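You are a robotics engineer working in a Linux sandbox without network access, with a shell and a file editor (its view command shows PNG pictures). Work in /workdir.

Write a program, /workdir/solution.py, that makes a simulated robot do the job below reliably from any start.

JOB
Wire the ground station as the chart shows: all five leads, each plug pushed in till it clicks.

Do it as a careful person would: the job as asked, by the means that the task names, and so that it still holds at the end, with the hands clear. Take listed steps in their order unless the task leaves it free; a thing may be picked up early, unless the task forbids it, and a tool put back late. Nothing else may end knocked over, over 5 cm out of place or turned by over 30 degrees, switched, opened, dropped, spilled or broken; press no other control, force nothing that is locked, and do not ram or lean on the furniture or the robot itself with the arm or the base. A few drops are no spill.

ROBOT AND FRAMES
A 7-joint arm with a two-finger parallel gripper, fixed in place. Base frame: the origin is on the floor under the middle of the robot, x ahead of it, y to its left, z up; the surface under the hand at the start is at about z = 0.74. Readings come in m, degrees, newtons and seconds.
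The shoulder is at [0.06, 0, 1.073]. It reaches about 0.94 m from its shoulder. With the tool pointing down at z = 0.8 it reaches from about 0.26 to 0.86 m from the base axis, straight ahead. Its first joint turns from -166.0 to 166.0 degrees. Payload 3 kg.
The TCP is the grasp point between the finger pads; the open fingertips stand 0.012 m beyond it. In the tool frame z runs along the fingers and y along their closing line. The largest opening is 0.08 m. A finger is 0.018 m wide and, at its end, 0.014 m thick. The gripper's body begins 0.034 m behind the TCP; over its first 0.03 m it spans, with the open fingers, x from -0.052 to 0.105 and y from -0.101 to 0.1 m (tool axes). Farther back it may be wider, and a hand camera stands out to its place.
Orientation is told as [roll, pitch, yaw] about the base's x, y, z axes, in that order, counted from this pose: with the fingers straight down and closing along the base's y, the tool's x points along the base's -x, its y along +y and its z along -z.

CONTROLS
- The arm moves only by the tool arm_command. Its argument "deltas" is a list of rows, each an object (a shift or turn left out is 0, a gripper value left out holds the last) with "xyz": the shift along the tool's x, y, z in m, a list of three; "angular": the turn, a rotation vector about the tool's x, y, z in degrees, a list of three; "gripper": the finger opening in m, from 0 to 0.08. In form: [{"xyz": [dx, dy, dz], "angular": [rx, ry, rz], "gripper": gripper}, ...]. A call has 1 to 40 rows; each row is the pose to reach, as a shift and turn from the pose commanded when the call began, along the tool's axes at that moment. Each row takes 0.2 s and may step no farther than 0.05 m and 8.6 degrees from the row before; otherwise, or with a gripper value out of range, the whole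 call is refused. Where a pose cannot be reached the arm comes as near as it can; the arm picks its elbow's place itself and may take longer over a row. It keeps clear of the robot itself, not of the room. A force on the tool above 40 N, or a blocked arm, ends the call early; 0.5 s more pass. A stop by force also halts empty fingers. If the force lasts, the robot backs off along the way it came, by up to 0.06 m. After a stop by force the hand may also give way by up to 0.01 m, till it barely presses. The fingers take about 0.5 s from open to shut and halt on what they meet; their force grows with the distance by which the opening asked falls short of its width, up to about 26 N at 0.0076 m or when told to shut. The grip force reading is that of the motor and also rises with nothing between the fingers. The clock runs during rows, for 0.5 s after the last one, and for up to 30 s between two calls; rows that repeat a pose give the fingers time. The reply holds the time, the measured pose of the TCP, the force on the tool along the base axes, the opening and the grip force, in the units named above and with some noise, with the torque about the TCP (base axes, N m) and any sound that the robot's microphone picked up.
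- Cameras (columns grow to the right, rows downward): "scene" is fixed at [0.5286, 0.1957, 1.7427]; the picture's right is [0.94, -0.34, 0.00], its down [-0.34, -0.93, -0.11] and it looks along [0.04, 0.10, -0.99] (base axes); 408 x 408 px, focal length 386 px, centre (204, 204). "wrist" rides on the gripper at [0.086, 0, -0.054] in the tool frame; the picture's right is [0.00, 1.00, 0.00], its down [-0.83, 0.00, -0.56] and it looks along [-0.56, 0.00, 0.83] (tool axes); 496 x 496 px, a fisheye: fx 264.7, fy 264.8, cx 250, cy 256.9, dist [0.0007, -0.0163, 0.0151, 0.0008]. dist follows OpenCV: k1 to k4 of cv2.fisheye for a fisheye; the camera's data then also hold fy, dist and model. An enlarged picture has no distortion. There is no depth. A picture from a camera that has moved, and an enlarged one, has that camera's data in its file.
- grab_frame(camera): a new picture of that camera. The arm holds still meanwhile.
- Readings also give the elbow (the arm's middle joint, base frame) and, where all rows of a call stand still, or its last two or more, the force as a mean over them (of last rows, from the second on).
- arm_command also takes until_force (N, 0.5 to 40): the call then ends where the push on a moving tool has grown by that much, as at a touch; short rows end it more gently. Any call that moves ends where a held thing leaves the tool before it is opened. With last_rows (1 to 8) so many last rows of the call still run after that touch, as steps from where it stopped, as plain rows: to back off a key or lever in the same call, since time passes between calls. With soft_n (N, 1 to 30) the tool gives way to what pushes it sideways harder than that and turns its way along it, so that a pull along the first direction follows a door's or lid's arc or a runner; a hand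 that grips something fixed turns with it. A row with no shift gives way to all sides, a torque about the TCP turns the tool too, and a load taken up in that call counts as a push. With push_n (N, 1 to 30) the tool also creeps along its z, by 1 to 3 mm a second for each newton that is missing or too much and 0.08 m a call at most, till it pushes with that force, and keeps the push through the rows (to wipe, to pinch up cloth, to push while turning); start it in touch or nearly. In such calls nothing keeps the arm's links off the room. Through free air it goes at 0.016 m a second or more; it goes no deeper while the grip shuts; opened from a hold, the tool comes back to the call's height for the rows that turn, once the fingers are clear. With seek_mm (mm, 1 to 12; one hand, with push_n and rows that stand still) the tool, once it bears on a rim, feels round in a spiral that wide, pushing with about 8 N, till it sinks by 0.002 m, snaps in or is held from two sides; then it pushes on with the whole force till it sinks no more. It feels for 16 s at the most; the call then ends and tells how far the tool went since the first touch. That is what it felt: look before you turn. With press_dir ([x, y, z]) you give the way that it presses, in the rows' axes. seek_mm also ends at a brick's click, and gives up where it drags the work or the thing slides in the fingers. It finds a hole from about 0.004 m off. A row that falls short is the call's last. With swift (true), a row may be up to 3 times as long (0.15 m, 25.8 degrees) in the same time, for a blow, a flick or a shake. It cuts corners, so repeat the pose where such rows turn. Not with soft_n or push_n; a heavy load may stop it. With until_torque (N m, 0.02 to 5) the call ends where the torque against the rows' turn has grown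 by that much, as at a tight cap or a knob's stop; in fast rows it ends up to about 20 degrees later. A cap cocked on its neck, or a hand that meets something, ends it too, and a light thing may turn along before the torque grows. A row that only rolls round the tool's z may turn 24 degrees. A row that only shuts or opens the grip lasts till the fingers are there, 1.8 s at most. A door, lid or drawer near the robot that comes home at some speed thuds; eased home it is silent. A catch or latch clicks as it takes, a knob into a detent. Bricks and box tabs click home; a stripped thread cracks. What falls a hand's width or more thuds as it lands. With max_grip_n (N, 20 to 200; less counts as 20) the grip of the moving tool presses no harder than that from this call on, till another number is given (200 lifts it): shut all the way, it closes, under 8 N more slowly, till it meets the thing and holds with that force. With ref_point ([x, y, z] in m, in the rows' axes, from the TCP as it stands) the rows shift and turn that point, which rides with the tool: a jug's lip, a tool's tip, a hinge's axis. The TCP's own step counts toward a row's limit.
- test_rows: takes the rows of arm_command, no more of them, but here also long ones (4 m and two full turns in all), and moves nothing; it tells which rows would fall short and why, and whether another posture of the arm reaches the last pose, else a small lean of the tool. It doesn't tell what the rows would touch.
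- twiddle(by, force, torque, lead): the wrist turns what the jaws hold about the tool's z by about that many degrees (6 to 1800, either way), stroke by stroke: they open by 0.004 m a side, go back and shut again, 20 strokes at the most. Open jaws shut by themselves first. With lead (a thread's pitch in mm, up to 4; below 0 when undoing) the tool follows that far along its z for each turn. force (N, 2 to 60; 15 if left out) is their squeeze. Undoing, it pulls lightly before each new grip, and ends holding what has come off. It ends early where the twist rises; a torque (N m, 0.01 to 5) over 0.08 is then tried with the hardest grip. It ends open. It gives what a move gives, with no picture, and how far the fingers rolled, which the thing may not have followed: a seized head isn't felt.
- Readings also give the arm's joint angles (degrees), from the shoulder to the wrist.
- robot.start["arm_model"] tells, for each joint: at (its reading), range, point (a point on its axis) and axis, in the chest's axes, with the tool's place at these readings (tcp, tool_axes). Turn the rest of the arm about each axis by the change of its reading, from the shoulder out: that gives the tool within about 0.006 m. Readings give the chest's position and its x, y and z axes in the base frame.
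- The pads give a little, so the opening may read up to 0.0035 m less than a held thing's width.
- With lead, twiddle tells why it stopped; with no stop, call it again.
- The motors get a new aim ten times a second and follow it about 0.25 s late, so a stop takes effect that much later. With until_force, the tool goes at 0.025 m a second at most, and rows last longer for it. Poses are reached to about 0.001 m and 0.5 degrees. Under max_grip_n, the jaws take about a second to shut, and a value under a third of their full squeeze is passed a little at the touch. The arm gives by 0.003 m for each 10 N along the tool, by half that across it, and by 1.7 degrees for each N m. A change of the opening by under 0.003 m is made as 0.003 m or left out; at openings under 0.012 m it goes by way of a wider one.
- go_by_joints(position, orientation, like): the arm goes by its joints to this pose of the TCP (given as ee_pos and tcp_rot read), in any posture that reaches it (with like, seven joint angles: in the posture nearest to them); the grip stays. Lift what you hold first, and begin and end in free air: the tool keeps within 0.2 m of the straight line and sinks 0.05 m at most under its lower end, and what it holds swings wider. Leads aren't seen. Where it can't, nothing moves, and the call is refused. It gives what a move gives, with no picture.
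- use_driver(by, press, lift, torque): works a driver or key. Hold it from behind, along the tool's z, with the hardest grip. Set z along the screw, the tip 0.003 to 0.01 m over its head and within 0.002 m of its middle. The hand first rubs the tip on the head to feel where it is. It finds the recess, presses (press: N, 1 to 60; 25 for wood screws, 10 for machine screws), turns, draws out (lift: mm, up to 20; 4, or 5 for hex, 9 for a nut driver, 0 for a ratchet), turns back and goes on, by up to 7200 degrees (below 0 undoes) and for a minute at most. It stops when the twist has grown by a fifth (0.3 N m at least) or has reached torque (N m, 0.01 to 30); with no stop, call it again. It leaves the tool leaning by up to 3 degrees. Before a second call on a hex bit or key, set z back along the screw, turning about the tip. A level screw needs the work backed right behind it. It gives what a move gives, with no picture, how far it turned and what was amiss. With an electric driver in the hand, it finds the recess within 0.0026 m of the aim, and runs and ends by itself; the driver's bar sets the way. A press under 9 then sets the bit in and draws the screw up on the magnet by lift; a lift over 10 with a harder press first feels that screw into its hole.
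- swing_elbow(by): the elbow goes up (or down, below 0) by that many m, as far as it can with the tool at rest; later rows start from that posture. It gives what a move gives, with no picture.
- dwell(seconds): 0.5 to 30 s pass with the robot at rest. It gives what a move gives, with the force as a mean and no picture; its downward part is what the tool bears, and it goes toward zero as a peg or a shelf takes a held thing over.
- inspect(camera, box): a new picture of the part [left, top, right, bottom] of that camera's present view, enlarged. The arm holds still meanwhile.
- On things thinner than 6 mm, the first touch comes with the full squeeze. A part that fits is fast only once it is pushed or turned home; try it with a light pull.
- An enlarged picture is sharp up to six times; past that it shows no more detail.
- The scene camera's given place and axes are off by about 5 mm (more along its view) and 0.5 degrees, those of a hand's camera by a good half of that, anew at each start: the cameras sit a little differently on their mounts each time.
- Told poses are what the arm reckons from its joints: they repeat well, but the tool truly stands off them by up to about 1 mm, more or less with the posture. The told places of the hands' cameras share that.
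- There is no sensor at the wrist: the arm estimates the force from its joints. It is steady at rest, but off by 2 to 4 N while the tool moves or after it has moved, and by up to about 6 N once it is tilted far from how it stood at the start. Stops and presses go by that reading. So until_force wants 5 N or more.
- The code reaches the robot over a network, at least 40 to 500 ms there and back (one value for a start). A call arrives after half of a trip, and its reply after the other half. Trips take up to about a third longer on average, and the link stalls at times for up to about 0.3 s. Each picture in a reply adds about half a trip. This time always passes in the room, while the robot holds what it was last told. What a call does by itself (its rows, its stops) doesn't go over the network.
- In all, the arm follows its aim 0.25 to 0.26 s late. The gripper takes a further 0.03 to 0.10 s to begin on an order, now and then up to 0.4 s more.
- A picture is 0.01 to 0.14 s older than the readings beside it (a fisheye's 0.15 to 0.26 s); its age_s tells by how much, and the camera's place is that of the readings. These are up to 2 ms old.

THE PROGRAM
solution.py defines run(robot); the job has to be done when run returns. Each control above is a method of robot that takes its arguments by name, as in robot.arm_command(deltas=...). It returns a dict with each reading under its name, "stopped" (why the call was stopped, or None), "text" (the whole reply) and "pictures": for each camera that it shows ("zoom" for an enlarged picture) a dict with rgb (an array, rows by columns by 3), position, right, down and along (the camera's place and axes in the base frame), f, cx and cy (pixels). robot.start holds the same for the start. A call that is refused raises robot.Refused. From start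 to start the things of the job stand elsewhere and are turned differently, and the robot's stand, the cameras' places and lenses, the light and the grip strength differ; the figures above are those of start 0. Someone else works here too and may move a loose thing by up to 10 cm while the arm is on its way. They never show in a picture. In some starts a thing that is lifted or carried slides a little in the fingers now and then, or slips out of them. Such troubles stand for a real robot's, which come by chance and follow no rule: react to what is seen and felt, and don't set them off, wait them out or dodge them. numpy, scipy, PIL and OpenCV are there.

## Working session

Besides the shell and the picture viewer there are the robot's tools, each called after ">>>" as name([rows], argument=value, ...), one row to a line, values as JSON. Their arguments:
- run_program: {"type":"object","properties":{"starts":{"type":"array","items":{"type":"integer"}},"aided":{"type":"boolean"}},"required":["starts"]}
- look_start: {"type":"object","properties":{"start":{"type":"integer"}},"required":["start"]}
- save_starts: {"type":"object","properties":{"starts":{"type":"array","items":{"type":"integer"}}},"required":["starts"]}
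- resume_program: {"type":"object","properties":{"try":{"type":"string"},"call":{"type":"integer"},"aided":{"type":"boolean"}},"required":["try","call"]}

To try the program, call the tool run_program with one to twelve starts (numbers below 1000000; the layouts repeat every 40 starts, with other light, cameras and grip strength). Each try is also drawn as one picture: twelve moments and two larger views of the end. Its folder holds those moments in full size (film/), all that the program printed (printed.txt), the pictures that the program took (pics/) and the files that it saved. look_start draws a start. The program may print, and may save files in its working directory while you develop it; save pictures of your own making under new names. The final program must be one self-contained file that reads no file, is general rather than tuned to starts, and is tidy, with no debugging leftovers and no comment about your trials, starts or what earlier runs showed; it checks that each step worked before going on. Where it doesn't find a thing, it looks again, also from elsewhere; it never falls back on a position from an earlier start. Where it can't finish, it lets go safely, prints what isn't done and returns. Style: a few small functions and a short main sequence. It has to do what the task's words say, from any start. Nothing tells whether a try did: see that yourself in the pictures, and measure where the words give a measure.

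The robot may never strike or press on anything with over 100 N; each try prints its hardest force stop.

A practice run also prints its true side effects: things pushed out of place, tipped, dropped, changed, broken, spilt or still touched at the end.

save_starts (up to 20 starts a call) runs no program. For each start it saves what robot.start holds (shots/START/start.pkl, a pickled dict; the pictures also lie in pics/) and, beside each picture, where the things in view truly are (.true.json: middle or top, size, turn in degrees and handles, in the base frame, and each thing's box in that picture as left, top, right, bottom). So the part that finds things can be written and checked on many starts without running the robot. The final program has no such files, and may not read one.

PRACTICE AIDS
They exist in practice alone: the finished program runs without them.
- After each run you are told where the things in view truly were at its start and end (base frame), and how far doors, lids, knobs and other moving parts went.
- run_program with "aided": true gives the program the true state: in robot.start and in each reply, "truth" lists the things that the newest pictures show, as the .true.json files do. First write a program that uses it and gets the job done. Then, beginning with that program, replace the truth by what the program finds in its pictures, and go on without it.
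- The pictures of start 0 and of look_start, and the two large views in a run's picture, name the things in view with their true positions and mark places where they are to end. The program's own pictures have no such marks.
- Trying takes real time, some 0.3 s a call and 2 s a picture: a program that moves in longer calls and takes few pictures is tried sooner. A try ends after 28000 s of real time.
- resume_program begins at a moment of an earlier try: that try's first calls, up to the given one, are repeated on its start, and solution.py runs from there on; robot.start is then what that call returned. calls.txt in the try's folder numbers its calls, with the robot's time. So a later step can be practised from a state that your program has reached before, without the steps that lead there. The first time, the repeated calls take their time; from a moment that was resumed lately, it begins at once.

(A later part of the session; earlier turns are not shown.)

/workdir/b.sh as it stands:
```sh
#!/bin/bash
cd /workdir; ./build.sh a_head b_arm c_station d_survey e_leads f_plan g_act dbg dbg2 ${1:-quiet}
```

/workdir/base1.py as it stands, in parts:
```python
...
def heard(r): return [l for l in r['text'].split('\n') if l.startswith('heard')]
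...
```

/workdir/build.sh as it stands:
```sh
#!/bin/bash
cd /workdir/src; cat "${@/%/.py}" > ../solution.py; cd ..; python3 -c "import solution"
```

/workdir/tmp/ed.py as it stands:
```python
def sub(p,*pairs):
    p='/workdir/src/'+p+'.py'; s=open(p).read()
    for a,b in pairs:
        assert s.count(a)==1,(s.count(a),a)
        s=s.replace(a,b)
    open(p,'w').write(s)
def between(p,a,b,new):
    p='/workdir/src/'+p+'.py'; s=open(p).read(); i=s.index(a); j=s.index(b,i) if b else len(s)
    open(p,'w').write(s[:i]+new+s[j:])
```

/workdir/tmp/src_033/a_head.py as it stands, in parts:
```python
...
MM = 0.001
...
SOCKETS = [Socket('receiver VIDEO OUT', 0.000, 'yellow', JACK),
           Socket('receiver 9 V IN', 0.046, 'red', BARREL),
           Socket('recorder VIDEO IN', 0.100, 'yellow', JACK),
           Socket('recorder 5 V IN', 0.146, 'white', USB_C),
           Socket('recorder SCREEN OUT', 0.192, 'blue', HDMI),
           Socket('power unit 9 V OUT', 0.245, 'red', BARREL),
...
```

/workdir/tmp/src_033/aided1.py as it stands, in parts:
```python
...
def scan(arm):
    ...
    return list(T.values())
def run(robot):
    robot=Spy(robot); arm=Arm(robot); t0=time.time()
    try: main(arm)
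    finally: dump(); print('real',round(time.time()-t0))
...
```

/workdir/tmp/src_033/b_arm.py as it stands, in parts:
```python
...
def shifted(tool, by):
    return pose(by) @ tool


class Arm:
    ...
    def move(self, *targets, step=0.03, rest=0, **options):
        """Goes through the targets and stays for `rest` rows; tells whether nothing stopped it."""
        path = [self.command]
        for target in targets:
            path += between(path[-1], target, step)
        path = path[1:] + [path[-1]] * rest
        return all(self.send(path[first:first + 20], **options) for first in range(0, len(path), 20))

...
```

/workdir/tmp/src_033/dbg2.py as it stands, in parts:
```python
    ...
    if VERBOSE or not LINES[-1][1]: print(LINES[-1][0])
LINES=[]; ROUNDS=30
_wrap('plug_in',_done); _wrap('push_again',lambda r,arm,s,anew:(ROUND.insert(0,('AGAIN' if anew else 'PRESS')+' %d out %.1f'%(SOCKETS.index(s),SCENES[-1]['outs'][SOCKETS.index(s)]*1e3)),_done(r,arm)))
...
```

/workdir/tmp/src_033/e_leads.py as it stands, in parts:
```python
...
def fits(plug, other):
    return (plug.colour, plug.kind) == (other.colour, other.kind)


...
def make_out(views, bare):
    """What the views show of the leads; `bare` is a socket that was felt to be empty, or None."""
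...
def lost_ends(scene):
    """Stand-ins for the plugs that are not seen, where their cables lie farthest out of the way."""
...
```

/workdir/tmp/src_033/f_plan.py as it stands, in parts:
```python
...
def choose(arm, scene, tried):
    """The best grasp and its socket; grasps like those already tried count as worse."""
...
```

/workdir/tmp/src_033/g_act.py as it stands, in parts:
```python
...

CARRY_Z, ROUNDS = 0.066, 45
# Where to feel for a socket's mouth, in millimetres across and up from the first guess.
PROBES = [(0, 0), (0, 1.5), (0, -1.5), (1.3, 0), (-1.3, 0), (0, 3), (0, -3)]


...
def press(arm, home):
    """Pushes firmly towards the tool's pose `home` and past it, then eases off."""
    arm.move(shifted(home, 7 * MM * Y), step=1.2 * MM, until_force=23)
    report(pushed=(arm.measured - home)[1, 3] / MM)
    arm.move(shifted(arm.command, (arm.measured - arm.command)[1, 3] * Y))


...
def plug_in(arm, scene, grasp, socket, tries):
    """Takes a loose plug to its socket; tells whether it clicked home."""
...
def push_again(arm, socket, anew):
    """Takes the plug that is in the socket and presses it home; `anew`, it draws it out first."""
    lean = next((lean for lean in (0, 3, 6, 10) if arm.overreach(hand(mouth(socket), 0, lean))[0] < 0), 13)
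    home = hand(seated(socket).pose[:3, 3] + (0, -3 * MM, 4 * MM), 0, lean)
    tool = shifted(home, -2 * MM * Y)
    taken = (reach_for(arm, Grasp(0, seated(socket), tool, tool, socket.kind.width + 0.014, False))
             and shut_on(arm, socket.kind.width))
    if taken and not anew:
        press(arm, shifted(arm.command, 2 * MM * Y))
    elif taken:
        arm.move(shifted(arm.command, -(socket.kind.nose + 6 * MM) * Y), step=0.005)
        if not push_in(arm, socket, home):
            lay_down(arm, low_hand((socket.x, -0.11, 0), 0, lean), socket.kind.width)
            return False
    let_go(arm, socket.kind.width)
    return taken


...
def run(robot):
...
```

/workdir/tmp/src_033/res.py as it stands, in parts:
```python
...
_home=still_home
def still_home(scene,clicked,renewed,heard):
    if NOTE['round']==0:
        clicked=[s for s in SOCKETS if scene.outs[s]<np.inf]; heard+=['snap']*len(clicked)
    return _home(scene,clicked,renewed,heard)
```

```bash
cd /workdir && head -3 runs/033_start72/calls.txt | cut -c1-250; for p in "033_start72 266" "033_start78 169" "025_start50 291" "024_start46 43" "024_start53 621" "033_start71 457"; do set -- $p; echo "== $p"; sed -n "$(($2-2)),$(($2+3))p" runs/$1/calls.txt | cut -c1-200; done; grep -h "^r[3-5] " runs/033_start78/lines.txt | cut -c1-200;  grep -h "^r[7-8] " runs/025_start50/lines.txt | cut -c1-200; grep -h "^r0 " runs/024_start46/lines.txt | cut -c1-200
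```

```text
1 8.2 s arm_command
2 8.5 s grab_frame
3 11.3 s arm_command
== 033_start72 266
264 473.4 s arm_command
265 474.6 s arm_command
266 478.6 s arm_command
267 479.7 s arm_command
268 480.8 s arm_command
269 481.8 s arm_command
== 033_start78 169
167 272.5 s arm_command
168 273.3 s arm_command
169 274.1 s arm_command
170 275.1 s arm_command
171 275.1 s inspect
172 277.0 s arm_command
== 025_start50 291
289 438.4 s arm_command
290 440.1 s arm_command
291 441.9 s arm_command
292 442.7 s arm_command
293 443.7 s arm_command
294 443.7 s inspect
== 024_start46 43
41 72.9 s arm_command
42 73.9 s arm_command
43 77.8 s arm_command
44 78.7 s arm_command
45 79.6 s arm_command
46 80.4 s arm_command
== 024_start53 621
619 880.3 s arm_command
620 881.5 s arm_command
621 882.4 s arm_command
622 883.1 s arm_command
623 884.3 s arm_command
624 885.9 s arm_command
== 033_start71 457
455 768.3 s arm_command
456 768.5 s inspect
457 772.4 s arm_command
458 775.7 s arm_command
459 777.4 s arm_command
460 778.6 s arm_command
r3 n135 3 whi (181,-83,4) h0 s1.25 c0.2 a-3 | dz -0.2 F0 gap -0.8 | own 0.84 oth 0.00 sag 10.0 park (180,-59) --
r4 n161 3 whi (178,-59,4) h-7 s1.18 c0.2 a-3 | dz 0.1 F-2 gap -0.7 | own 0.81 oth 0.00 sag 0.00 pus 0.74 OK
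r5 n193 6 whi (232,-74,5) h-34 s1.15 c0.4 a-3 l3 | dz 0.0 F2 gap -0.7 | own 0.82 oth 0.00 sag 0.00 pus 1.6 OK
r7 n284 4 blu (318,-61,6) h5 s0.92 c2.3 a-3 e(10,12,13) | dz 0.3 F5 gap -0.9 | own 0.98 oth 0.00 pus -0.29 OK
r8 n316 9 bla (370,-133,5) h2 s0.88 c2.7 a-3 m10 e(3,-13,4) | dz 0.3 F3 gap -1.1 | bac 24.5 own 0.98 oth 0.01 dep -7.6 pus -0.28 OK
r0 n38 6 whi (257,-80,4) h5 s1.14 c0.2 a-3 | dz 0.2 gap -0.7 | own 0.86 oth 0.00 pus -0.09 OK
```

```bash
cd /workdir/tmp && cat > e9.py <<'EOF'
from ed import *
sub('g_act',
("arm.move(shifted(home, 7 * MM * Y), step=1.2 * MM, until_force=23)","arm.move(shifted(home, 11 * MM * Y), step=1.2 * MM, until_force=23)"),
("press(arm, shifted(arm.command, 2 * MM * Y))","press(arm, arm.command)"),
("CARRY_Z, ROUNDS = 0.066, 45\n","CARRY_Z, ROUNDS = 0.066, 45\n# A plug that seems farther out of its socket than this is pressed home once more.\nEASED = 1.9 * MM\n"))
between('g_act','def still_home(','def run(robot)','''# ---------------------------------------------------------------- the job

def look_over(arm, shift, clicked, bare):
    """What lies where. A plug that has clicked counts as out of place only if a second look agrees."""
    first = make_out(scan(arm, shift), bare)
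    limit = EASED if len(clicked) == len(SOCKETS) else np.inf
    if all(first.outs[socket] < limit for socket in clicked):
        return first
    second = make_out(scan(arm, shift - 0.01), bare)
    second.outs.update({socket: min(first.outs[socket], second.outs[socket]) for socket in clicked})
    return second


def still_home(scene, clicked, renewed, heard):
    """Of the sockets whose plugs have clicked, those that have kept them.

    Every snap is one more plug at home and every pop one fewer; the pictures tell which it was.
    """
    kept = [socket for socket in clicked if scene.outs[socket] < np.inf]
    kept.sort(key=lambda socket: scene.outs[socket] - 6 * MM * renewed.count(socket))
    return kept[:max(heard.count('snap') - heard.count('pop'), 0)]


def wire(arm):
    """Plugs in one end after another, looking the table over each time; gives the sockets done."""
    clicked, tried, renewed, pressed, bare, blind = [], [], [], [], None, 0
    for turn in range(ROUNDS + 1):
        scene = look_over(arm, (0, 0.012, -0.012)[turn % 3] + 0.02 * blind, clicked, bare)
        clicked, bare = still_home(scene, clicked, renewed, arm.heard), None
        eased = [socket for socket in clicked if scene.outs[socket] > EASED and socket not in pressed]
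        hanging = [socket for socket in SOCKETS if scene.outs[socket] < np.inf and socket not in clicked]
        if (len(clicked) == len(SOCKETS) and not eased) or blind == 4 or turn == ROUNDS:
            return clicked
        if len(clicked) == len(SOCKETS):
            pressed += eased
            for socket in eased:
                push_again(arm, socket, False)
        elif hanging:
            renewed.append(min(hanging, key=renewed.count))
            if push_again(arm, renewed[-1], True):
                clicked.append(renewed[-1])
            else:
                bare = renewed[-1]
        else:
            plugs = scene.plugs + (lost_ends(scene) if blind % 2 else [])
            grasp, socket = choose(arm, scene._replace(plugs=plugs), tried)
            blind = 0 if grasp else blind + 1
            if grasp and plug_in(arm, scene, grasp, socket, sum(fits(old.plug, socket) for old in tried)):
                clicked.append(socket)
            elif grasp:
                tried.append(grasp)


''')
EOF
python3 e9.py; cd ..; ./b.sh; ./py tmp/rv.py o 033_start72 13 16 17 23
```

```text
(no output)
```

View /workdir/tmp/m.png

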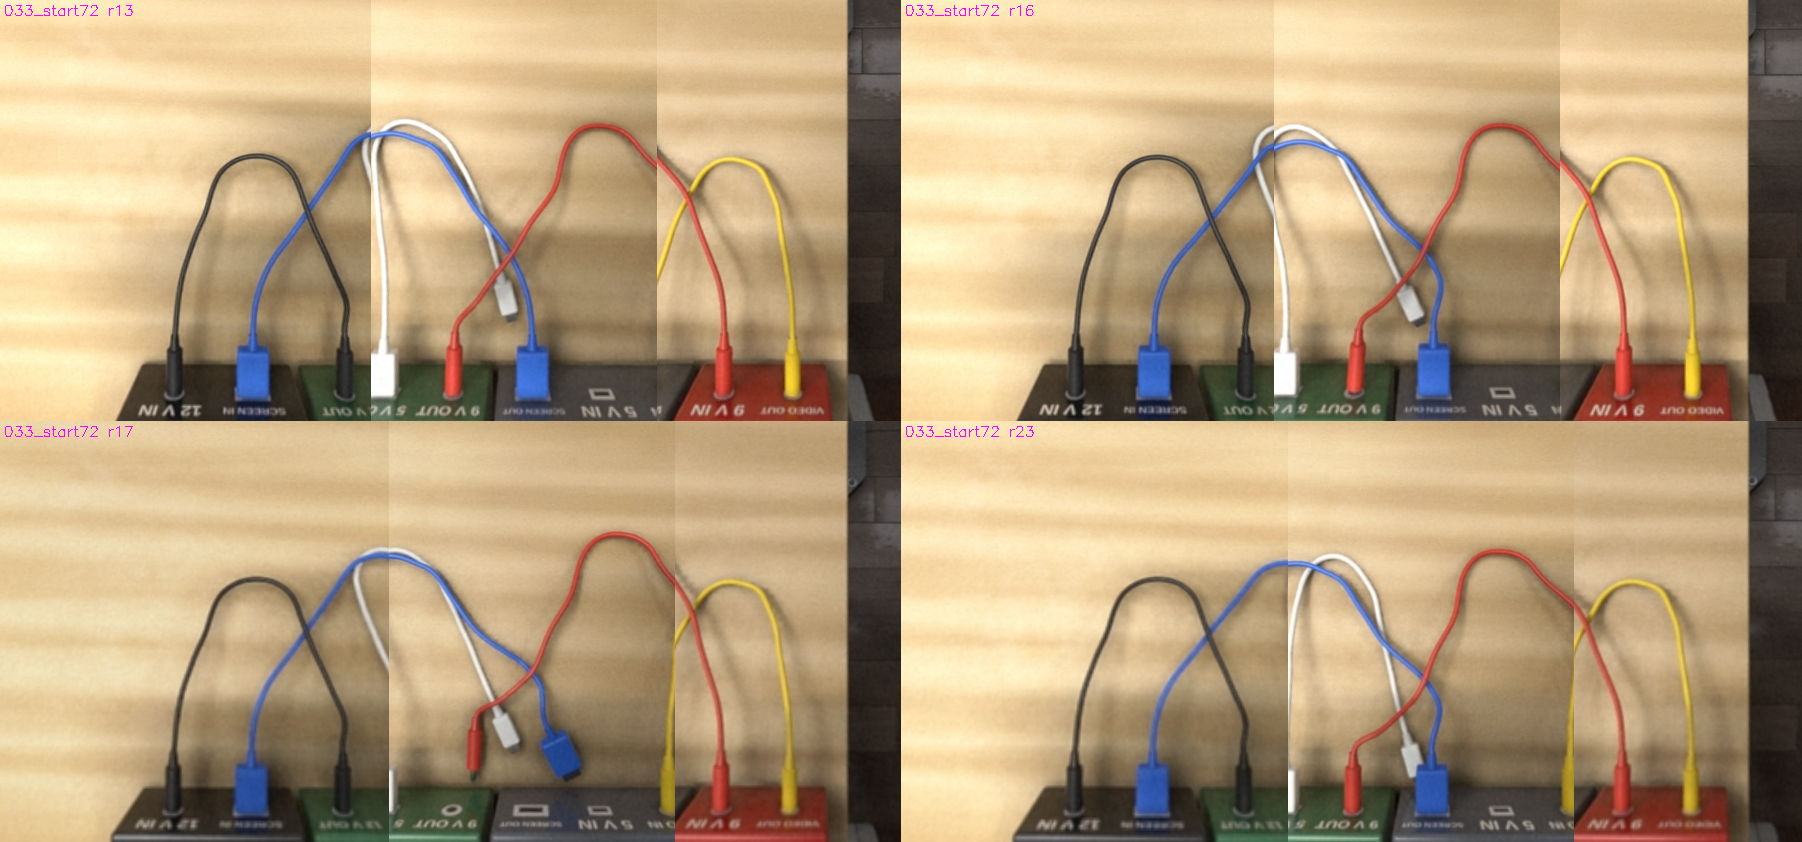

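```bash
cd /workdir && sed -i 's/^LINES=\[\]; ROUNDS=30/LINES=[]/' src/dbg2.py && ./b.sh
```

```text
(no output)
```

>>> run_program(starts=[80,93,99,104,107,111,112,85,89,101])

```text
start 80: the program ran to its end; ended at 1117 s after 663 calls; force stops 1, the hardest at 80 N; side effects: none; picture: runs/036_start80/film.png
truly, at the start (base frame, m): yellow lead middle [0.363, 0.388, 0.742]; yellow lead plug middle [0.383, 0.485, 0.745], turned -25.0 degrees; yellow lead plug middle [0.426, 0.465, 0.745], turned -25.0 degrees; red lead middle [0.412, 0.339, 0.742]; red lead plug middle [0.488, 0.431, 0.745], turned -51.0 degrees; red lead plug middle [0.514, 0.392, 0.745], turned -52.0 degrees; white lead middle [0.477, 0.303, 0.742]; white lead plug middle [0.551, 0.374, 0.744], turned -59.0 degrees; white lead plug middle [0.573, 0.331, 0.744], turned -61.0 degrees; blue lead middle [0.577, 0.18, 0.742]; blue lead plug middle [0.63, 0.285, 0.745], turned -38.0 degrees; blue lead plug middle [0.667, 0.255, 0.745], turned -38.0 degrees; black lead middle [0.644, 0.098, 0.742]; black lead plug middle [0.64, 0.195, 0.745], turned -11.0 degrees; black lead plug middle [0.687, 0.186, 0.745], turned -11.0 degrees
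truly, at the end (base frame, m): yellow lead middle [0.416, 0.448, 0.759]; yellow lead plug middle [0.45, 0.546, 0.776], turned -45.0 degrees; yellow lead plug middle [0.52, 0.476, 0.776], turned -46.0 degrees; red lead middle [0.475, 0.372, 0.759]; red lead plug middle [0.48, 0.511, 0.776], turned -45.0 degrees; red lead plug middle [0.621, 0.371, 0.776], turned -45.0 degrees; white lead middle [0.537, 0.326, 0.759]; white lead plug middle [0.552, 0.442, 0.776], turned -45.0 degrees; white lead plug middle [0.654, 0.339, 0.776], turned -45.0 degrees; blue lead middle [0.585, 0.263, 0.759]; blue lead plug middle [0.583, 0.408, 0.776], turned -45.0 degrees; blue lead plug middle [0.729, 0.262, 0.776], turned -45.0 degrees; black lead middle [0.676, 0.2, 0.762]; black lead plug middle [0.686, 0.306, 0.776], turned 123.0 degrees; black lead plug middle [0.766, 0.226, 0.776], turned -45.0 degrees; lithium cell middle [0.99, -0.021, 0.779], turned 135.0 degrees
   !! call 289 stopped in row 14: the force on the tool passed its limit at 80 N (the readings are from after the stop); the commanded pose is now the measured one [0.6, 0.8, 2.3]
   !! short 291 [-0.0009  0.0036  0.0088]
r5 n205 7 bla (378,-127,4) h29 s0.96 c5.4 a-3 z17 e(7,-12,0) | dz 0.0 F0 gap -1.3 | own 0.87 oth 0.02 sag 0.00 dep -5.4 pus 3.9 sag 0.00 dep -4.1 pus 5.1 sag 0.00 dep -3.9 pus 5.1 sag 0.00 dep -3.3 pus 4.3 sag 0.00 dep -4.6 pus 5.7 sag 0.00 dep -3.6 pus 4.6 sag 0.00 dep -4.4 pus 5.3 park (410,-129) --
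r9 n407 6 whi (242,-53,5) h-29 s1.08 c4.5 p4 a1 m10 l6 e(28,-9,12) | dz 8.5 F2 gap 8.4 MISS | <pop@416> --
r11 n440 5 red (235,-31,6) h-26 s1.12 c7.7 CABLE a-78 m-12 | dz 0.4 F0 gap -1.3 | park (220,-69) --
r12 n463 5 red (215,-65,6) h-22 s0.97 c9.3 CABLE a-87 m-20 | dz 3.3 F8 gap -0.8 | park (189,-79) --
r14 n520 3 whi (204,-27,5) h-40 s0.88 c7.6 CABLE a-77 m4 | dz -0.3 F-0 gap -1.3 | park (170,-89) --
r16 n573 6 whi (221,-73,4) h-22 s0.88 c8.6 CABLE a-39 m-4 e(-26,13,8) | dz 3.3 F9 gap -4.0 MISS | --
10 of 10 plugs have clicked home.
rounds 18 cal 35 0.18 outs [1.5, 1.5, 1.2, 0.9, 1.1, 1.0, 0.5, 1.0, 0.7, 1.2] real 1571

start 93: the program ran to its end; ended at 735 s after 496 calls; force stops 0; side effects: none; picture: runs/036_start93/film.png
truly, at the start (base frame, m): yellow lead middle [0.346, 0.408, 0.744]; yellow lead plug middle [0.362, 0.505, 0.745], turned -24.0 degrees; yellow lead plug middle [0.406, 0.488, 0.745], turned -24.0 degrees; red lead middle [0.342, 0.369, 0.743]; red lead plug middle [0.437, 0.437, 0.746], turned -65.0 degrees; red lead plug middle [0.457, 0.393, 0.745], turned -65.0 degrees; white lead middle [0.457, 0.271, 0.742]; white lead plug middle [0.497, 0.364, 0.744], turned -36.0 degrees; white lead plug middle [0.535, 0.335, 0.744], turned -36.0 degrees; blue lead middle [0.544, 0.214, 0.742]; blue lead plug middle [0.586, 0.324, 0.745], turned -33.0 degrees; blue lead plug middle [0.627, 0.298, 0.745], turned -33.0 degrees; black lead middle [0.623, 0.145, 0.742]; black lead plug middle [0.656, 0.237, 0.745], turned -34.0 degrees; black lead plug middle [0.696, 0.211, 0.745], turned -34.0 degrees
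truly, at the end (base frame, m): yellow lead middle [0.382, 0.481, 0.763]; yellow lead plug middle [0.415, 0.582, 0.776], turned -45.0 degrees; yellow lead plug middle [0.485, 0.511, 0.776], turned -45.0 degrees; red lead middle [0.44, 0.406, 0.757]; red lead plug middle [0.445, 0.547, 0.776], turned -45.0 degrees; red lead plug middle [0.585, 0.406, 0.776], turned -46.0 degrees; white lead middle [0.543, 0.374, 0.791]; white lead plug middle [0.517, 0.477, 0.775], turned -45.0 degrees; white lead plug middle [0.619, 0.374, 0.776], turned -45.0 degrees; blue lead middle [0.56, 0.295, 0.758]; blue lead plug middle [0.548, 0.443, 0.776], turned -45.0 degrees; blue lead plug middle [0.694, 0.297, 0.776], turned -45.0 degrees; black lead middle [0.622, 0.241, 0.762]; black lead plug middle [0.649, 0.34, 0.777], turned -47.0 degrees; black lead plug middle [0.73, 0.261, 0.776], turned -45.0 degrees; wiring chart middle [0.707, 0.59, 0.888], turned -49.0 degrees
   !! short 377 [-0.0001 -0.011  -0.0031]
r10 n342 1 red (149,-60,8) h-49 s1.11 c4.2 p-4 a-3 m32 | dz -0.4 F-2 gap -1.3 | bac 9.8 own 0.94 oth 0.00 sag 0.00 dep -10.2 sag 0.00 dep -11.0 sag 0.00 dep -6.0 pus 0.03 OK
   nothing to take; plugs []
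   nothing to take; plugs [('white', array([186., -16.,   2.]), 0)]
r13 n416 AGAIN 3 out 6.4 <pop@425> sag 0.95 pus -0.38 OK
10 of 10 plugs have clicked home.
rounds 12 cal 35 0.14 outs [0.8, 0.8, 1.0, 1.2, 0.5, 0.8, 0.6, 1.0, 0.5, 0.5] real 1169

start 99: the program ran to its end; ended at 817 s after 580 calls; force stops 1, the hardest at 40 N; side effects: none; picture: runs/036_start99/film.png
truly, at the start (base frame, m): yellow lead middle [0.191, 0.521, 0.742]; yellow lead plug middle [0.25, 0.601, 0.745], turned -50.0 degrees; yellow lead plug middle [0.281, 0.564, 0.745], turned -50.0 degrees; red lead middle [0.275, 0.515, 0.742]; red lead plug middle [0.341, 0.613, 0.745], turned -46.0 degrees; red lead plug middle [0.375, 0.578, 0.745], turned -46.0 degrees; white lead middle [0.356, 0.445, 0.742]; white lead plug middle [0.421, 0.523, 0.744], turned -53.0 degrees; white lead plug middle [0.45, 0.485, 0.744], turned -53.0 degrees; blue lead middle [0.377, 0.366, 0.742]; blue lead plug middle [0.476, 0.429, 0.745], turned -69.0 degrees; blue lead plug middle [0.492, 0.384, 0.745], turned -69.0 degrees; black lead middle [0.535, 0.236, 0.742]; black lead plug middle [0.556, 0.332, 0.745], turned -26.0 degrees; black lead plug middle [0.599, 0.311, 0.745], turned -26.0 degrees
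truly, at the end (base frame, m): yellow lead middle [0.275, 0.588, 0.758]; yellow lead plug middle [0.309, 0.688, 0.776], turned -45.0 degrees; yellow lead plug middle [0.379, 0.617, 0.776], turned -46.0 degrees; red lead middle [0.334, 0.511, 0.758]; red lead plug middle [0.339, 0.653, 0.776], turned -45.0 degrees; red lead plug middle [0.479, 0.512, 0.776], turned -46.0 degrees; white lead middle [0.408, 0.477, 0.769]; white lead plug middle [0.411, 0.582, 0.776], turned 138.0 degrees; white lead plug middle [0.512, 0.48, 0.776], turned 134.0 degrees; blue lead middle [0.443, 0.406, 0.757]; blue lead plug middle [0.442, 0.55, 0.776], turned -45.0 degrees; blue lead plug middle [0.588, 0.404, 0.776], turned -45.0 degrees; black lead middle [0.521, 0.342, 0.759]; black lead plug middle [0.545, 0.447, 0.776], turned -45.0 degrees; black lead plug middle [0.624, 0.367, 0.776], turned -45.0 degrees; lithium cell middle [0.849, 0.12, 0.779], turned 135.0 degrees
r7 n267 1 red (82,-42,4) h29 s1.11 c6.8 CABLE p6 a-59 m4 | dz 0.5 F0 gap -1.4 | park (130,-89) --
r9 n321 6 whi (237,-21,4) h33 s1.00 c7.8 CABLE a-60 m-12 | dz 0.3 F-1 gap -1.4 | park (280,-69) --
   !! call 352 stopped in row 1: the force on the tool passed its limit at 40 N (the readings are from after the stop); the commanded pose is now the measured one [-0.6, -1.7, 2.5]
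r10 n344 6 whi (266,-22,5) h31 s1.08 c7.1 CABLE a-39 m-20 l3 | dz -0.2 F2 gap -1.4 | park (290,-59) --
r11 n368 6 whi (302,-22,5) h-17 s1.12 c6.4 CABLE a-49 m4 | dz 0.5 F-2 gap -1.4 | park (299,-59) --
r13 n422 3 whi (220,-70,8) h77 s0.84 c6.8 CABLE p-19 a-61 z32 | dz -0.6 F0 gap -1.4 | park (229,-99) --
r14 n443 3 whi (225,-107,6) h92 s0.79 c4.9 p-17 a-5 e(25,0,4) fla 12.8 gap -0.10 f 11.2 | dz -0.1 F0 gap -0.8 | bac 28.7 own 0.87 oth 0.00 sag 0.00 pus -2.6 sag 0.00 pus -3.0 sag 0.00 pus -6.5 sag 0.00 pus -5.7 sag 0.00 pus -2.8 sag 0.00 pus -2.4 sag 0.00 pus -7.3 park (180,-119) --
10 of 10 plugs have clicked home.
rounds 16 cal 35 0.25 outs [0.5, 0.8, 0.8, 1.8, 0.5, 0.5, 0.3, 0.8, 0.9, 0.5] real 1247

start 104: the program ran to its end; ended at 709 s after 386 calls; force stops 0; side effects: none; picture: runs/036_start104/film.png
truly, at the start (base frame, m): yellow lead middle [0.405, 0.476, 0.742]; yellow lead plug middle [0.454, 0.563, 0.745], turned -43.0 degrees; yellow lead plug middle [0.489, 0.53, 0.745], turned -43.0 degrees; red lead middle [0.399, 0.381, 0.742]; red lead plug middle [0.485, 0.461, 0.745], turned -59.0 degrees; red lead plug middle [0.51, 0.42, 0.745], turned -59.0 degrees; white lead middle [0.51, 0.3, 0.742]; white lead plug middle [0.553, 0.392, 0.744], turned -38.0 degrees; white lead plug middle [0.59, 0.362, 0.744], turned -38.0 degrees; blue lead middle [0.605, 0.24, 0.742]; blue lead plug middle [0.663, 0.337, 0.745], turned -47.0 degrees; blue lead plug middle [0.704, 0.309, 0.745], turned -42.0 degrees; black lead middle [0.574, 0.186, 0.744]; black lead plug middle [0.632, 0.264, 0.745], turned -48.0 degrees; black lead plug middle [0.66, 0.23, 0.745], turned -50.0 degrees
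truly, at the end (base frame, m): yellow lead middle [0.454, 0.481, 0.76]; yellow lead plug middle [0.485, 0.581, 0.776], turned -45.0 degrees; yellow lead plug middle [0.556, 0.511, 0.776], turned -45.0 degrees; red lead middle [0.507, 0.41, 0.758]; red lead plug middle [0.516, 0.547, 0.776], turned -44.0 degrees; red lead plug middle [0.655, 0.406, 0.775], turned -47.0 degrees; white lead middle [0.569, 0.371, 0.757]; white lead plug middle [0.588, 0.477, 0.776], turned -45.0 degrees; white lead plug middle [0.689, 0.373, 0.775], turned -45.0 degrees; blue lead middle [0.621, 0.298, 0.758]; blue lead plug middle [0.619, 0.443, 0.776], turned -45.0 degrees; blue lead plug middle [0.764, 0.298, 0.776], turned -45.0 degrees; black lead middle [0.697, 0.236, 0.763]; black lead plug middle [0.721, 0.341, 0.776], turned -45.0 degrees; black lead plug middle [0.801, 0.261, 0.776], turned -45.0 degrees; wiring chart middle [0.826, 0.573, 0.888], turned -53.0 degrees
r5 n200 6 whi (232,-79,5) h-29 s0.99 c3.3 p4 a-2 m10 e(-28,10,12) | dz 7.9 F3 gap 9.0 MISS | --
10 of 10 plugs have clicked home.
rounds 11 cal 34 0.13 outs [1.0, 1.5, 1.2, 0.6, 0.5, 1.6, 0.6, 0.8, 1.1, 1.8] real 1084

start 107: the program ran to its end; ended at 1245 s after 773 calls; force stops 0; side effects: none; picture: runs/036_start107/film.png
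truly, at the start (base frame, m): yellow lead middle [0.395, 0.391, 0.742]; yellow lead plug middle [0.414, 0.489, 0.745], turned -25.0 degrees; yellow lead plug middle [0.457, 0.469, 0.745], turned -25.0 degrees; red lead middle [0.418, 0.419, 0.746]; red lead plug middle [0.525, 0.465, 0.745], turned -79.0 degrees; red lead plug middle [0.533, 0.418, 0.745], turned -80.0 degrees; white lead middle [0.543, 0.308, 0.742]; white lead plug middle [0.601, 0.393, 0.744], turned -47.0 degrees; white lead plug middle [0.633, 0.357, 0.744], turned -47.0 degrees; blue lead middle [0.618, 0.224, 0.743]; blue lead plug middle [0.664, 0.332, 0.745], turned -35.0 degrees; blue lead plug middle [0.703, 0.304, 0.746], turned -37.0 degrees; black lead middle [0.664, 0.203, 0.744]; black lead plug middle [0.741, 0.264, 0.745], turned -65.0 degrees; black lead plug middle [0.761, 0.221, 0.745], turned -65.0 degrees
truly, at the end (base frame, m): yellow lead middle [0.454, 0.481, 0.759]; yellow lead plug middle [0.485, 0.582, 0.776], turned -45.0 degrees; yellow lead plug middle [0.556, 0.511, 0.776], turned -45.0 degrees; red lead middle [0.535, 0.414, 0.77]; red lead plug middle [0.516, 0.547, 0.776], turned 135.0 degrees; red lead plug middle [0.656, 0.406, 0.777], turned 143.0 degrees; white lead middle [0.567, 0.366, 0.766]; white lead plug middle [0.587, 0.477, 0.776], turned -45.0 degrees; white lead plug middle [0.689, 0.374, 0.776], turned -46.0 degrees; blue lead middle [0.621, 0.305, 0.759]; blue lead plug middle [0.619, 0.443, 0.776], turned -45.0 degrees; blue lead plug middle [0.764, 0.298, 0.776], turned -46.0 degrees; black lead middle [0.707, 0.269, 0.77]; black lead plug middle [0.721, 0.341, 0.776], turned -46.0 degrees; black lead plug middle [0.801, 0.261, 0.776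], turned -46.0 degrees; wiring chart middle [0.862, 0.594, 0.888], turned -44.0 degrees
r8 n303 8 blu (307,-40,6) h26 s0.74 c8.7 CABLE p4 a-50 m4 e(-4,-15,8) | dz 3.0 F7 gap -1.9 | park (310,-69) --
r9 n326 4 blu (286,-81,7) h34 s0.85 c9.6 CABLE p6 a-128 m8 | dz 0.1 F0 gap -1.4 | park (290,-129) --
r11 n380 8 blu (302,-55,8) h45 s0.84 c8.9 CABLE p-8 a-80 m-24 z17 | dz 0.3 F-1 gap -0.6 | park (320,-89) --
r12 n402 8 blu (315,-52,9) h37 s0.94 c8.6 CABLE p-6 a-51 m-4 z20 e(7,-11,0) | dz 0.5 F0 gap 0.8 MISS | --
r13 n424 8 blu (316,-48,8) h31 s0.87 c7.1 CABLE p-8 a-61 z17 | dz 0.3 F0 gap -0.6 | park (390,-69) --
r14 n447 8 blu (317,-52,10) h36 s0.77 c10.1 p-13 a-7 m-20 l3 e(-14,-26,17) fla 12.9 gap -1.00 f 11.5 | dz -0.5 F3 gap -21.0 MISS | --
r15 n473 8 blu (336,-34,9) h21 s0.87 c7.4 CABLE p-8 a-61 m-4 z20 | dz -0.1 F-0 gap -0.6 | park (340,-59) --
r16 n494 8 blu (327,-41,8) h33 s0.82 c9.3 CABLE p-9 a-41 m-4 z20 e(6,-12,0) | dz -0.1 F-1 gap -0.2 | park (310,-79) --
r17 n515 8 blu (322,-40,8) h28 s0.73 c6.9 CABLE p-10 a-51 z20 | dz 0.3 F-1 gap -0.5 | park (389,-59) --
r18 n536 8 blu (326,-42,9) h31 s0.93 c8.0 CABLE p-12 a-70 m-4 z20 | dz -0.3 F1 gap -1.0 | park (390,-69) --
r20 n570 <pop, pop, thud@547> 8 blu (426,-119,8) h-25 s1.06 c5.4 a-3 z17 e(-5,-12,0) | dz -0.0 F0 gap -0.2 | bac 31.1 own 0.99 oth 0.00 sag 0.00 pus -9.0 sag 0.00 pus -7.8 sag 0.00 pus -1.8 sag 0.00 pus -5.0 sag 0.00 pus 0.98 OK
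r21 n642 9 bla (476,-220,5) h-115 s1.28 c1.2 p10 a-1 l3 fla 12.8 gap -0.40 f 1.7 | dz -0.5 F0 gap -1.2 | own 0.95 oth 0.00 sag 3.1 dep -5.8 pus -2.9 sag 4.2 dep -5.5 pus -3.0 sag 4.1 dep -5.1 pus -2.2 sag 5.0 park (480,-200) --
10 of 10 plugs have clicked home.
rounds 23 cal 35 0.13 outs [0.9, 0.9, 1.0, 0.8, 0.0, 0.8, 0.2, 1.0, 0.9, 0.5] real 1638

start 111: the program ran to its end; ended at 1311 s after 889 calls; force stops 1, the hardest at 40 N; side effects: none; picture: runs/036_start111/film.png
truly, at the start (base frame, m): yellow lead middle [0.26, 0.454, 0.747]; yellow lead plug middle [0.292, 0.547, 0.745], turned -31.0 degrees; yellow lead plug middle [0.31, 0.535, 0.745], turned -16.0 degrees; red lead middle [0.315, 0.456, 0.744]; red lead plug middle [0.389, 0.535, 0.745], turned -61.0 degrees; red lead plug middle [0.426, 0.51, 0.745], turned -56.0 degrees; white lead middle [0.285, 0.408, 0.743]; white lead plug middle [0.354, 0.481, 0.744], turned -59.0 degrees; white lead plug middle [0.383, 0.443, 0.744], turned -59.0 degrees; blue lead middle [0.428, 0.274, 0.742]; blue lead plug middle [0.488, 0.375, 0.745], turned -42.0 degrees; blue lead plug middle [0.523, 0.342, 0.745], turned -42.0 degrees; black lead middle [0.565, 0.235, 0.742]; black lead plug middle [0.597, 0.327, 0.745], turned -33.0 degrees; black lead plug middle [0.638, 0.301, 0.745], turned -33.0 degrees
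truly, at the end (base frame, m): yellow lead middle [0.313, 0.551, 0.759]; yellow lead plug middle [0.344, 0.652, 0.776], turned -45.0 degrees; yellow lead plug middle [0.415, 0.582, 0.776], turned -45.0 degrees; red lead middle [0.395, 0.478, 0.768]; red lead plug middle [0.374, 0.617, 0.775], turned 135.0 degrees; red lead plug middle [0.515, 0.477, 0.776], turned 135.0 degrees; white lead middle [0.423, 0.443, 0.769]; white lead plug middle [0.446, 0.548, 0.776], turned -45.0 degrees; white lead plug middle [0.548, 0.445, 0.776], turned -45.0 degrees; blue lead middle [0.478, 0.369, 0.758]; blue lead plug middle [0.477, 0.514, 0.776], turned -45.0 degrees; blue lead plug middle [0.623, 0.368, 0.776], turned -45.0 degrees; black lead middle [0.556, 0.308, 0.759]; black lead plug middle [0.58, 0.412, 0.776], turned -45.0 degrees; black lead plug middle [0.66, 0.332, 0.776], turned -45.0 degrees; wiring chart middle [0.684, 0.648, 0.888], turned -52.0 degrees
0 yel (92,-166,4) h70 s1.30 c3.5 p4 a-6 | dz 9.6 F3 gap 5.8 MISS | --
r8 n273 0 yel (92,-166,4) h71 s1.28 c6.0 CABLE a-39 | dz 0.5 F4 gap -1.5 | park (119,-180) --
r9 n294 1 red (86,-59,7) h55 s1.27 c4.4 p4 a-3 m-32 l3 | dz 0.1 F0 gap -1.1 | own 0.90 oth 0.00 sag 0.00 dep -7.7 sag 0.00 dep -7.6 pus -3.3 OK
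r11 n370 2 yel (166,-113,6) h-43 s0.96 c2.0 a-3 e(9,10,4) | dz 0.3 F0 gap -1.4 | own 0.61 oth 0.03 <pop@380> sag 0.00 dep -9.0 pus 2.1 OK
r13 n416 5 red (10,-21,8) h65 s0.94 c16.8 CABLE a-126 m-64 z32 e(0,-25,0) | dz -0.4 F0 gap -4.0 MISS | --
r14 n436 5 red (8,-22,10) h64 s0.95 c8.8 CABLE a-56 m-36 z47 e(6,-12,0) | dz -0.4 F0 gap -1.7 | park (20,-99) --
r15 n459 3 whi (16,-42,8) h85 s0.94 c10.7 CABLE p-13 a-109 m-20 z44 | dz 0.3 F-0 gap -1.5 | park (50,-109) --
r16 n483 3 whi (62,-67,11) h52 s0.70 c8.4 CABLE p-21 a-89 m8 z36 | dz -0.3 F0 gap -1.1 | park (70,-99) --
r17 n506 3 whi (141,-149,5) h-131 s0.63 c12.4 p-7 a-4 m10 z17 e(-11,7,0) | dz 0.3 F1 gap -9.0 MISS | --
r18 n528 3 whi (136,-142,3) h-126 s0.64 c7.7 CABLE p-25 a-42 m8 z26 e(12,-6,0) | dz 0.3 F-1 gap -1.5 | park (180,-109) --
r19 n551 5 red (32,-36,8) h39 s1.02 c6.1 CABLE p-10 a-42 m-8 l3 z29 | dz 0.2 F-0 gap -0.4 | park (69,-59) --
r20 n574 3 whi (82,-105,15) h66 s0.83 c9.2 CABLE a-116 m4 | dz 0.3 F3 gap -1.7 | park (189,-160) --
r22 n628 5 red (35,-33,8) h33 s0.97 c6.4 CABLE p-8 a-51 z26 | dz -0.1 F0 gap -0.2 | park (50,-79) --
r23 n649 5 red (32,-39,10) h38 s0.98 c6.4 CABLE p-12 a-52 m-4 z29 | dz -0.4 F0 gap -0.2 | park (49,-99) --
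r24 n672 5 red (31,-42,8) h39 s0.98 c7.2 CABLE p-18 a-61 m-4 z26 | dz 0.3 F0 gap -0.4 | park (9,-109) --
r25 n693 5 red (34,-40,10) h33 s0.97 c6.8 CABLE p-11 a-61 m-4 z26 | dz -0.1 F0 gap -0.6 | park (50,-69) --
r26 n714 5 red (35,-40,9) h30 s0.96 c7.6 CABLE p-8 a-71 m-4 z23 | dz 1.0 F1 gap -0.8 | park (39,-69) --
r27 n737 5 red (48,-37,9) h15 s0.89 c9.6 CABLE p-7 a-120 m24 z29 | dz -0.0 F-1 gap -1.3 | park (49,-79) --
   !! call 764 stopped in row 15: the force on the tool passed its limit at 40 N (the readings are from after the stop); the commanded pose is now the measured one [-0.3, -0.4, -0.1]
r28 n760 5 red (61,-35,10) h6 s0.96 c11.4 CABLE p-14 a-125 m32 | dz 1.8 F-1 gap -1.5 | park (50,-89) --
r29 n783 5 red (76,-85,9) h-19 s0.98 c8.2 CABLE p-8 a-89 m12 | dz 0.3 F0 gap -1.5 | park (10,-179) --
   !! short 826 [ 0.0012 -0.0092 -0.0016]
10 of 10 plugs have clicked home.
rounds 31 cal 35 0.17 outs [0.5, 0.5, 0.5, 0.5, 0.9, 0.8, 0.6, 0.5, 0.6, 1.8] real 1803

start 112: the program ran to its end; ended at 570 s after 389 calls; force stops 1, the hardest at 40 N; side effects: none; picture: runs/036_start112/film.png
truly, at the start (base frame, m): yellow lead middle [0.344, 0.359, 0.742]; yellow lead plug middle [0.366, 0.456, 0.745], turned -27.0 degrees; yellow lead plug middle [0.409, 0.434, 0.745], turned -27.0 degrees; red lead middle [0.39, 0.278, 0.742]; red lead plug middle [0.443, 0.383, 0.745], turned -39.0 degrees; red lead plug middle [0.481, 0.353, 0.745], turned -39.0 degrees; white lead middle [0.487, 0.238, 0.742]; white lead plug middle [0.531, 0.33, 0.744], turned -39.0 degrees; white lead plug middle [0.568, 0.299, 0.744], turned -39.0 degrees; blue lead middle [0.554, 0.151, 0.742]; blue lead plug middle [0.593, 0.26, 0.745], turned -31.0 degrees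; blue lead plug middle [0.636, 0.237, 0.745], turned -33.0 degrees; black lead middle [0.605, 0.107, 0.742]; black lead plug middle [0.65, 0.195, 0.745], turned -42.0 degrees; black lead plug middle [0.685, 0.162, 0.745], turned -41.0 degrees
truly, at the end (base frame, m): yellow lead middle [0.383, 0.41, 0.759]; yellow lead plug middle [0.415, 0.511, 0.776], turned -45.0 degrees; yellow lead plug middle [0.485, 0.44, 0.776], turned -45.0 degrees; red lead middle [0.442, 0.333, 0.758]; red lead plug middle [0.445, 0.476, 0.776], turned -45.0 degrees; red lead plug middle [0.586, 0.335, 0.776], turned -45.0 degrees; white lead middle [0.506, 0.288, 0.76]; white lead plug middle [0.517, 0.406, 0.776], turned -45.0 degrees; white lead plug middle [0.619, 0.303, 0.776], turned -45.0 degrees; blue lead middle [0.548, 0.229, 0.756]; blue lead plug middle [0.548, 0.372, 0.776], turned -44.0 degrees; blue lead plug middle [0.694, 0.227, 0.776], turned -45.0 degrees; black lead middle [0.628, 0.165, 0.759]; black lead plug middle [0.651, 0.27, 0.775], turned -45.0 degrees; black lead plug middle [0.731, 0.19, 0.776], turned -45.0 degrees; lithium cell middle [0.955, -0.057, 0.779], turned 135.0 degrees
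r5 n202 8 blu (342,-47,5) h-26 s0.88 c6.4 CABLE a-50 | dz 0.6 F4 gap -1.4 | park (310,-79) --
   !! call 262 stopped in row 15: the force on the tool passed its limit at 40 N (the readings are from after the stop); the commanded pose is now the measured one [0.1, 0.1, 0.1]
10 of 10 plugs have clicked home.
rounds 11 cal 35 0.13 outs [0.6, 1.2, 1.2, 0.9, 0.8, 1.2, 0.5, 1.8, 0.9, 1.8] real 938

start 85: the program ran to its end; ended at 788 s after 528 calls; force stops 2, the hardest at 40 N; side effects: none; picture: runs/036_start85/film.png
truly, at the start (base frame, m): yellow lead middle [0.319, 0.477, 0.742]; yellow lead plug middle [0.393, 0.544, 0.745], turned -62.0 degrees; yellow lead plug middle [0.416, 0.502, 0.745], turned -62.0 degrees; red lead middle [0.377, 0.453, 0.744]; red lead plug middle [0.486, 0.503, 0.745], turned -82.0 degrees; red lead plug middle [0.493, 0.455, 0.745], turned -82.0 degrees; white lead middle [0.505, 0.344, 0.742]; white lead plug middle [0.558, 0.431, 0.744], turned -45.0 degrees; white lead plug middle [0.592, 0.396, 0.744], turned -45.0 degrees; blue lead middle [0.512, 0.201, 0.742]; blue lead plug middle [0.558, 0.308, 0.745], turned -35.0 degrees; blue lead plug middle [0.598, 0.281, 0.745], turned -35.0 degrees; black lead middle [0.702, 0.168, 0.742]; black lead plug middle [0.729, 0.262, 0.745], turned -30.0 degrees; black lead plug middle [0.771, 0.238, 0.745], turned -30.0 degrees
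truly, at the end (base frame, m): yellow lead middle [0.417, 0.518, 0.759]; yellow lead plug middle [0.45, 0.617, 0.776], turned -45.0 degrees; yellow lead plug middle [0.521, 0.546, 0.776], turned -46.0 degrees; red lead middle [0.474, 0.446, 0.76]; red lead plug middle [0.48, 0.582, 0.776], turned -45.0 degrees; red lead plug middle [0.62, 0.442, 0.776], turned -48.0 degrees; white lead middle [0.539, 0.394, 0.764]; white lead plug middle [0.552, 0.512, 0.776], turned -45.0 degrees; white lead plug middle [0.654, 0.409, 0.776], turned -45.0 degrees; blue lead middle [0.584, 0.335, 0.757]; blue lead plug middle [0.583, 0.478, 0.776], turned -44.0 degrees; blue lead plug middle [0.729, 0.333, 0.775], turned -45.0 degrees; black lead middle [0.663, 0.272, 0.758]; black lead plug middle [0.686, 0.376, 0.776], turned -45.0 degrees; black lead plug middle [0.766, 0.296, 0.775], turned -44.0 degrees; lithium cell middle [0.99, 0.049, 0.779], turned 135.0 degrees
   !! call 205 stopped in row 1: the force on the tool passed its limit at 40 N (the readings are from after the stop); the commanded pose is now the measured one [-0.1, -0.1, 1.9]
r5 n197 7 bla (437,-26,5) h-15 s0.90 c6.0 CABLE p9 a-38 | dz 0.4 F2 gap -1.1 | park (440,-59) --
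r6 n221 7 bla (431,-28,5) h-9 s1.06 c6.4 CABLE a-50 m4 | dz 0.4 F-1 gap -1.3 | park (420,-99) --
r7 n244 7 bla (370,-96,5) h41 s1.00 c2.4 a0 e(-9,10,4) | dz 0.5 F1 gap -1.1 | own 0.82 oth 0.15 park (340,-69) --
   !! call 376 stopped in row 1: the force on the tool passed its limit at 40 N (the readings are from after the stop); the commanded pose is now the measured one [-0.5, -3.2, 1.2]
r12 n403 3 whi (209,-61,4) h20 s0.92 c3.6 p4 a-2 e(27,-12,11) | dz 8.1 F2 gap 5.4 MISS | --
r13 n425 3 whi (205,-57,5) h28 s0.94 c7.9 CABLE p4 a-37 e(14,7,8) | dz 0.4 F4 gap -1.0 | park (250,-59) --
10 of 10 plugs have clicked home.
rounds 16 cal 35 0.12 outs [0.5, 0.8, 0.5, 0.5, 0.5, 1.8, 0.6, 0.5, 0.5, 0.8] real 1234

start 89: the program ran to its end; ended at 606 s after 413 calls; force stops 0; side effects: none; picture: runs/036_start89/film.png
truly, at the start (base frame, m): yellow lead middle [0.226, 0.471, 0.742]; yellow lead plug middle [0.292, 0.546, 0.745], turned -55.0 degrees; yellow lead plug middle [0.32, 0.507, 0.745], turned -55.0 degrees; red lead middle [0.277, 0.384, 0.742]; red lead plug middle [0.349, 0.477, 0.745], turned -49.0 degrees; red lead plug middle [0.38, 0.441, 0.745], turned -50.0 degrees; white lead middle [0.349, 0.347, 0.742]; white lead plug middle [0.421, 0.419, 0.744], turned -59.0 degrees; white lead plug middle [0.446, 0.377, 0.744], turned -59.0 degrees; blue lead middle [0.517, 0.188, 0.744]; blue lead plug middle [0.511, 0.307, 0.745], turned -6.0 degrees; blue lead plug middle [0.556, 0.296, 0.745], turned -12.0 degrees; black lead middle [0.499, 0.189, 0.745]; black lead plug middle [0.575, 0.246, 0.746], turned -66.0 degrees; black lead plug middle [0.601, 0.197, 0.746], turned -77.0 degrees
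truly, at the end (base frame, m): yellow lead middle [0.312, 0.481, 0.759]; yellow lead plug middle [0.344, 0.582, 0.776], turned -45.0 degrees; yellow lead plug middle [0.414, 0.511, 0.775], turned -45.0 degrees; red lead middle [0.37, 0.404, 0.759]; red lead plug middle [0.372, 0.546, 0.777], turned -46.0 degrees; red lead plug middle [0.515, 0.406, 0.776], turned -45.0 degrees; white lead middle [0.432, 0.361, 0.759]; white lead plug middle [0.446, 0.477, 0.776], turned -45.0 degrees; white lead plug middle [0.548, 0.374, 0.776], turned -45.0 degrees; blue lead middle [0.503, 0.289, 0.76]; blue lead plug middle [0.478, 0.443, 0.776], turned -44.0 degrees; blue lead plug middle [0.623, 0.297, 0.776], turned -45.0 degrees; black lead middle [0.542, 0.266, 0.766]; black lead plug middle [0.58, 0.341, 0.776], turned -44.0 degrees; black lead plug middle [0.66, 0.261, 0.776], turned -46.0 degrees; wiring chart middle [0.712, 0.602, 0.888], turned -59.0 degrees
r7 n265 7 bla (387,-52,5) h10 s1.18 c2.0 a-3 l6 | dz 10.4 F1 gap 6.0 MISS | --
r9 n318 8 blu (345,-61,7) h58 s1.04 c8.5 CABLE p4 a-40 m-20 | dz 0.3 F3 gap -1.2 | park (390,-69) --
10 of 10 plugs have clicked home.
rounds 12 cal 35 0.18 outs [0.8, 2.0, 1.5, 0.5, 0.5, 1.0, 0.2, 2.8, 0.8, 0.9] real 1012

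start 101: the program ran to its end; ended at 867 s after 494 calls; force stops 0; side effects: none; picture: runs/036_start101/film.png
truly, at the start (base frame, m): yellow lead middle [0.35, 0.441, 0.744]; yellow lead plug middle [0.422, 0.522, 0.745], turned -50.0 degrees; yellow lead plug middle [0.436, 0.47, 0.745], turned -51.0 degrees; red lead middle [0.358, 0.375, 0.743]; red lead plug middle [0.454, 0.418, 0.746], turned -87.0 degrees; red lead plug middle [0.484, 0.385, 0.745], turned -75.0 degrees; white lead middle [0.482, 0.255, 0.742]; white lead plug middle [0.539, 0.34, 0.744], turned -47.0 degrees; white lead plug middle [0.571, 0.305, 0.744], turned -47.0 degrees; blue lead middle [0.506, 0.178, 0.742]; blue lead plug middle [0.595, 0.255, 0.745], turned -61.0 degrees; blue lead plug middle [0.618, 0.213, 0.745], turned -61.0 degrees; black lead middle [0.621, 0.08, 0.742]; black lead plug middle [0.674, 0.162, 0.745], turned -46.0 degrees; black lead plug middle [0.707, 0.127, 0.745], turned -46.0 degrees
truly, at the end (base frame, m): yellow lead middle [0.418, 0.445, 0.761]; yellow lead plug middle [0.45, 0.546, 0.776], turned -45.0 degrees; yellow lead plug middle [0.521, 0.476, 0.776], turned -45.0 degrees; red lead middle [0.473, 0.379, 0.758]; red lead plug middle [0.48, 0.511, 0.776], turned -45.0 degrees; red lead plug middle [0.62, 0.371, 0.776], turned -48.0 degrees; white lead middle [0.539, 0.323, 0.764]; white lead plug middle [0.552, 0.442, 0.776], turned -45.0 degrees; white lead plug middle [0.654, 0.339, 0.776], turned -45.0 degrees; blue lead middle [0.583, 0.264, 0.757]; blue lead plug middle [0.583, 0.408, 0.776], turned -45.0 degrees; blue lead plug middle [0.729, 0.262, 0.776], turned -45.0 degrees; black lead middle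 [0.663, 0.201, 0.759]; black lead plug middle [0.686, 0.306, 0.776], turned -45.0 degrees; black lead plug middle [0.766, 0.226, 0.776], turned -45.0 degrees; lithium cell middle [0.99, -0.021, 0.779], turned 135.0 degrees
r3 n138 7 bla (393,-38,4) h12 s0.79 c6.8 CABLE a-59 m4 | dz 0.3 F4 gap -1.3 | park (419,-99) --
r7 n257 1 red (150,-73,5) h-47 s1.11 c5.8 a0 m20 | dz 0.9 F2 gap 9.2 MISS | --
r8 n277 1 red (147,-70,5) h-36 s1.08 c2.6 a0 m20 | dz 0.2 F3 gap 3.9 MISS | --
r11 n363 6 whi (257,-22,7) h35 s0.99 c7.3 CABLE p4 a-69 l3 | dz 0.3 F1 gap -1.1 | park (290,-79) --
r13 n417 3 whi (226,-50,6) h14 s1.03 c8.6 CABLE p6 a-36 e(25,-15,8) | dz 0.3 F1 gap -1.3 | park (240,-59) --
r14 n440 3 whi (238,-56,4) h15 s1.01 c2.9 a-3 e(25,-15,11) | dz 7.7 F2 gap 6.5 MISS | --
10 of 10 plugs have clicked home.
rounds 16 cal 35 0.14 outs [0.9, 1.0, 1.0, 0.9, 0.9, 1.5, 0.9, 1.2, 0.8, 1.5] real 1249
```

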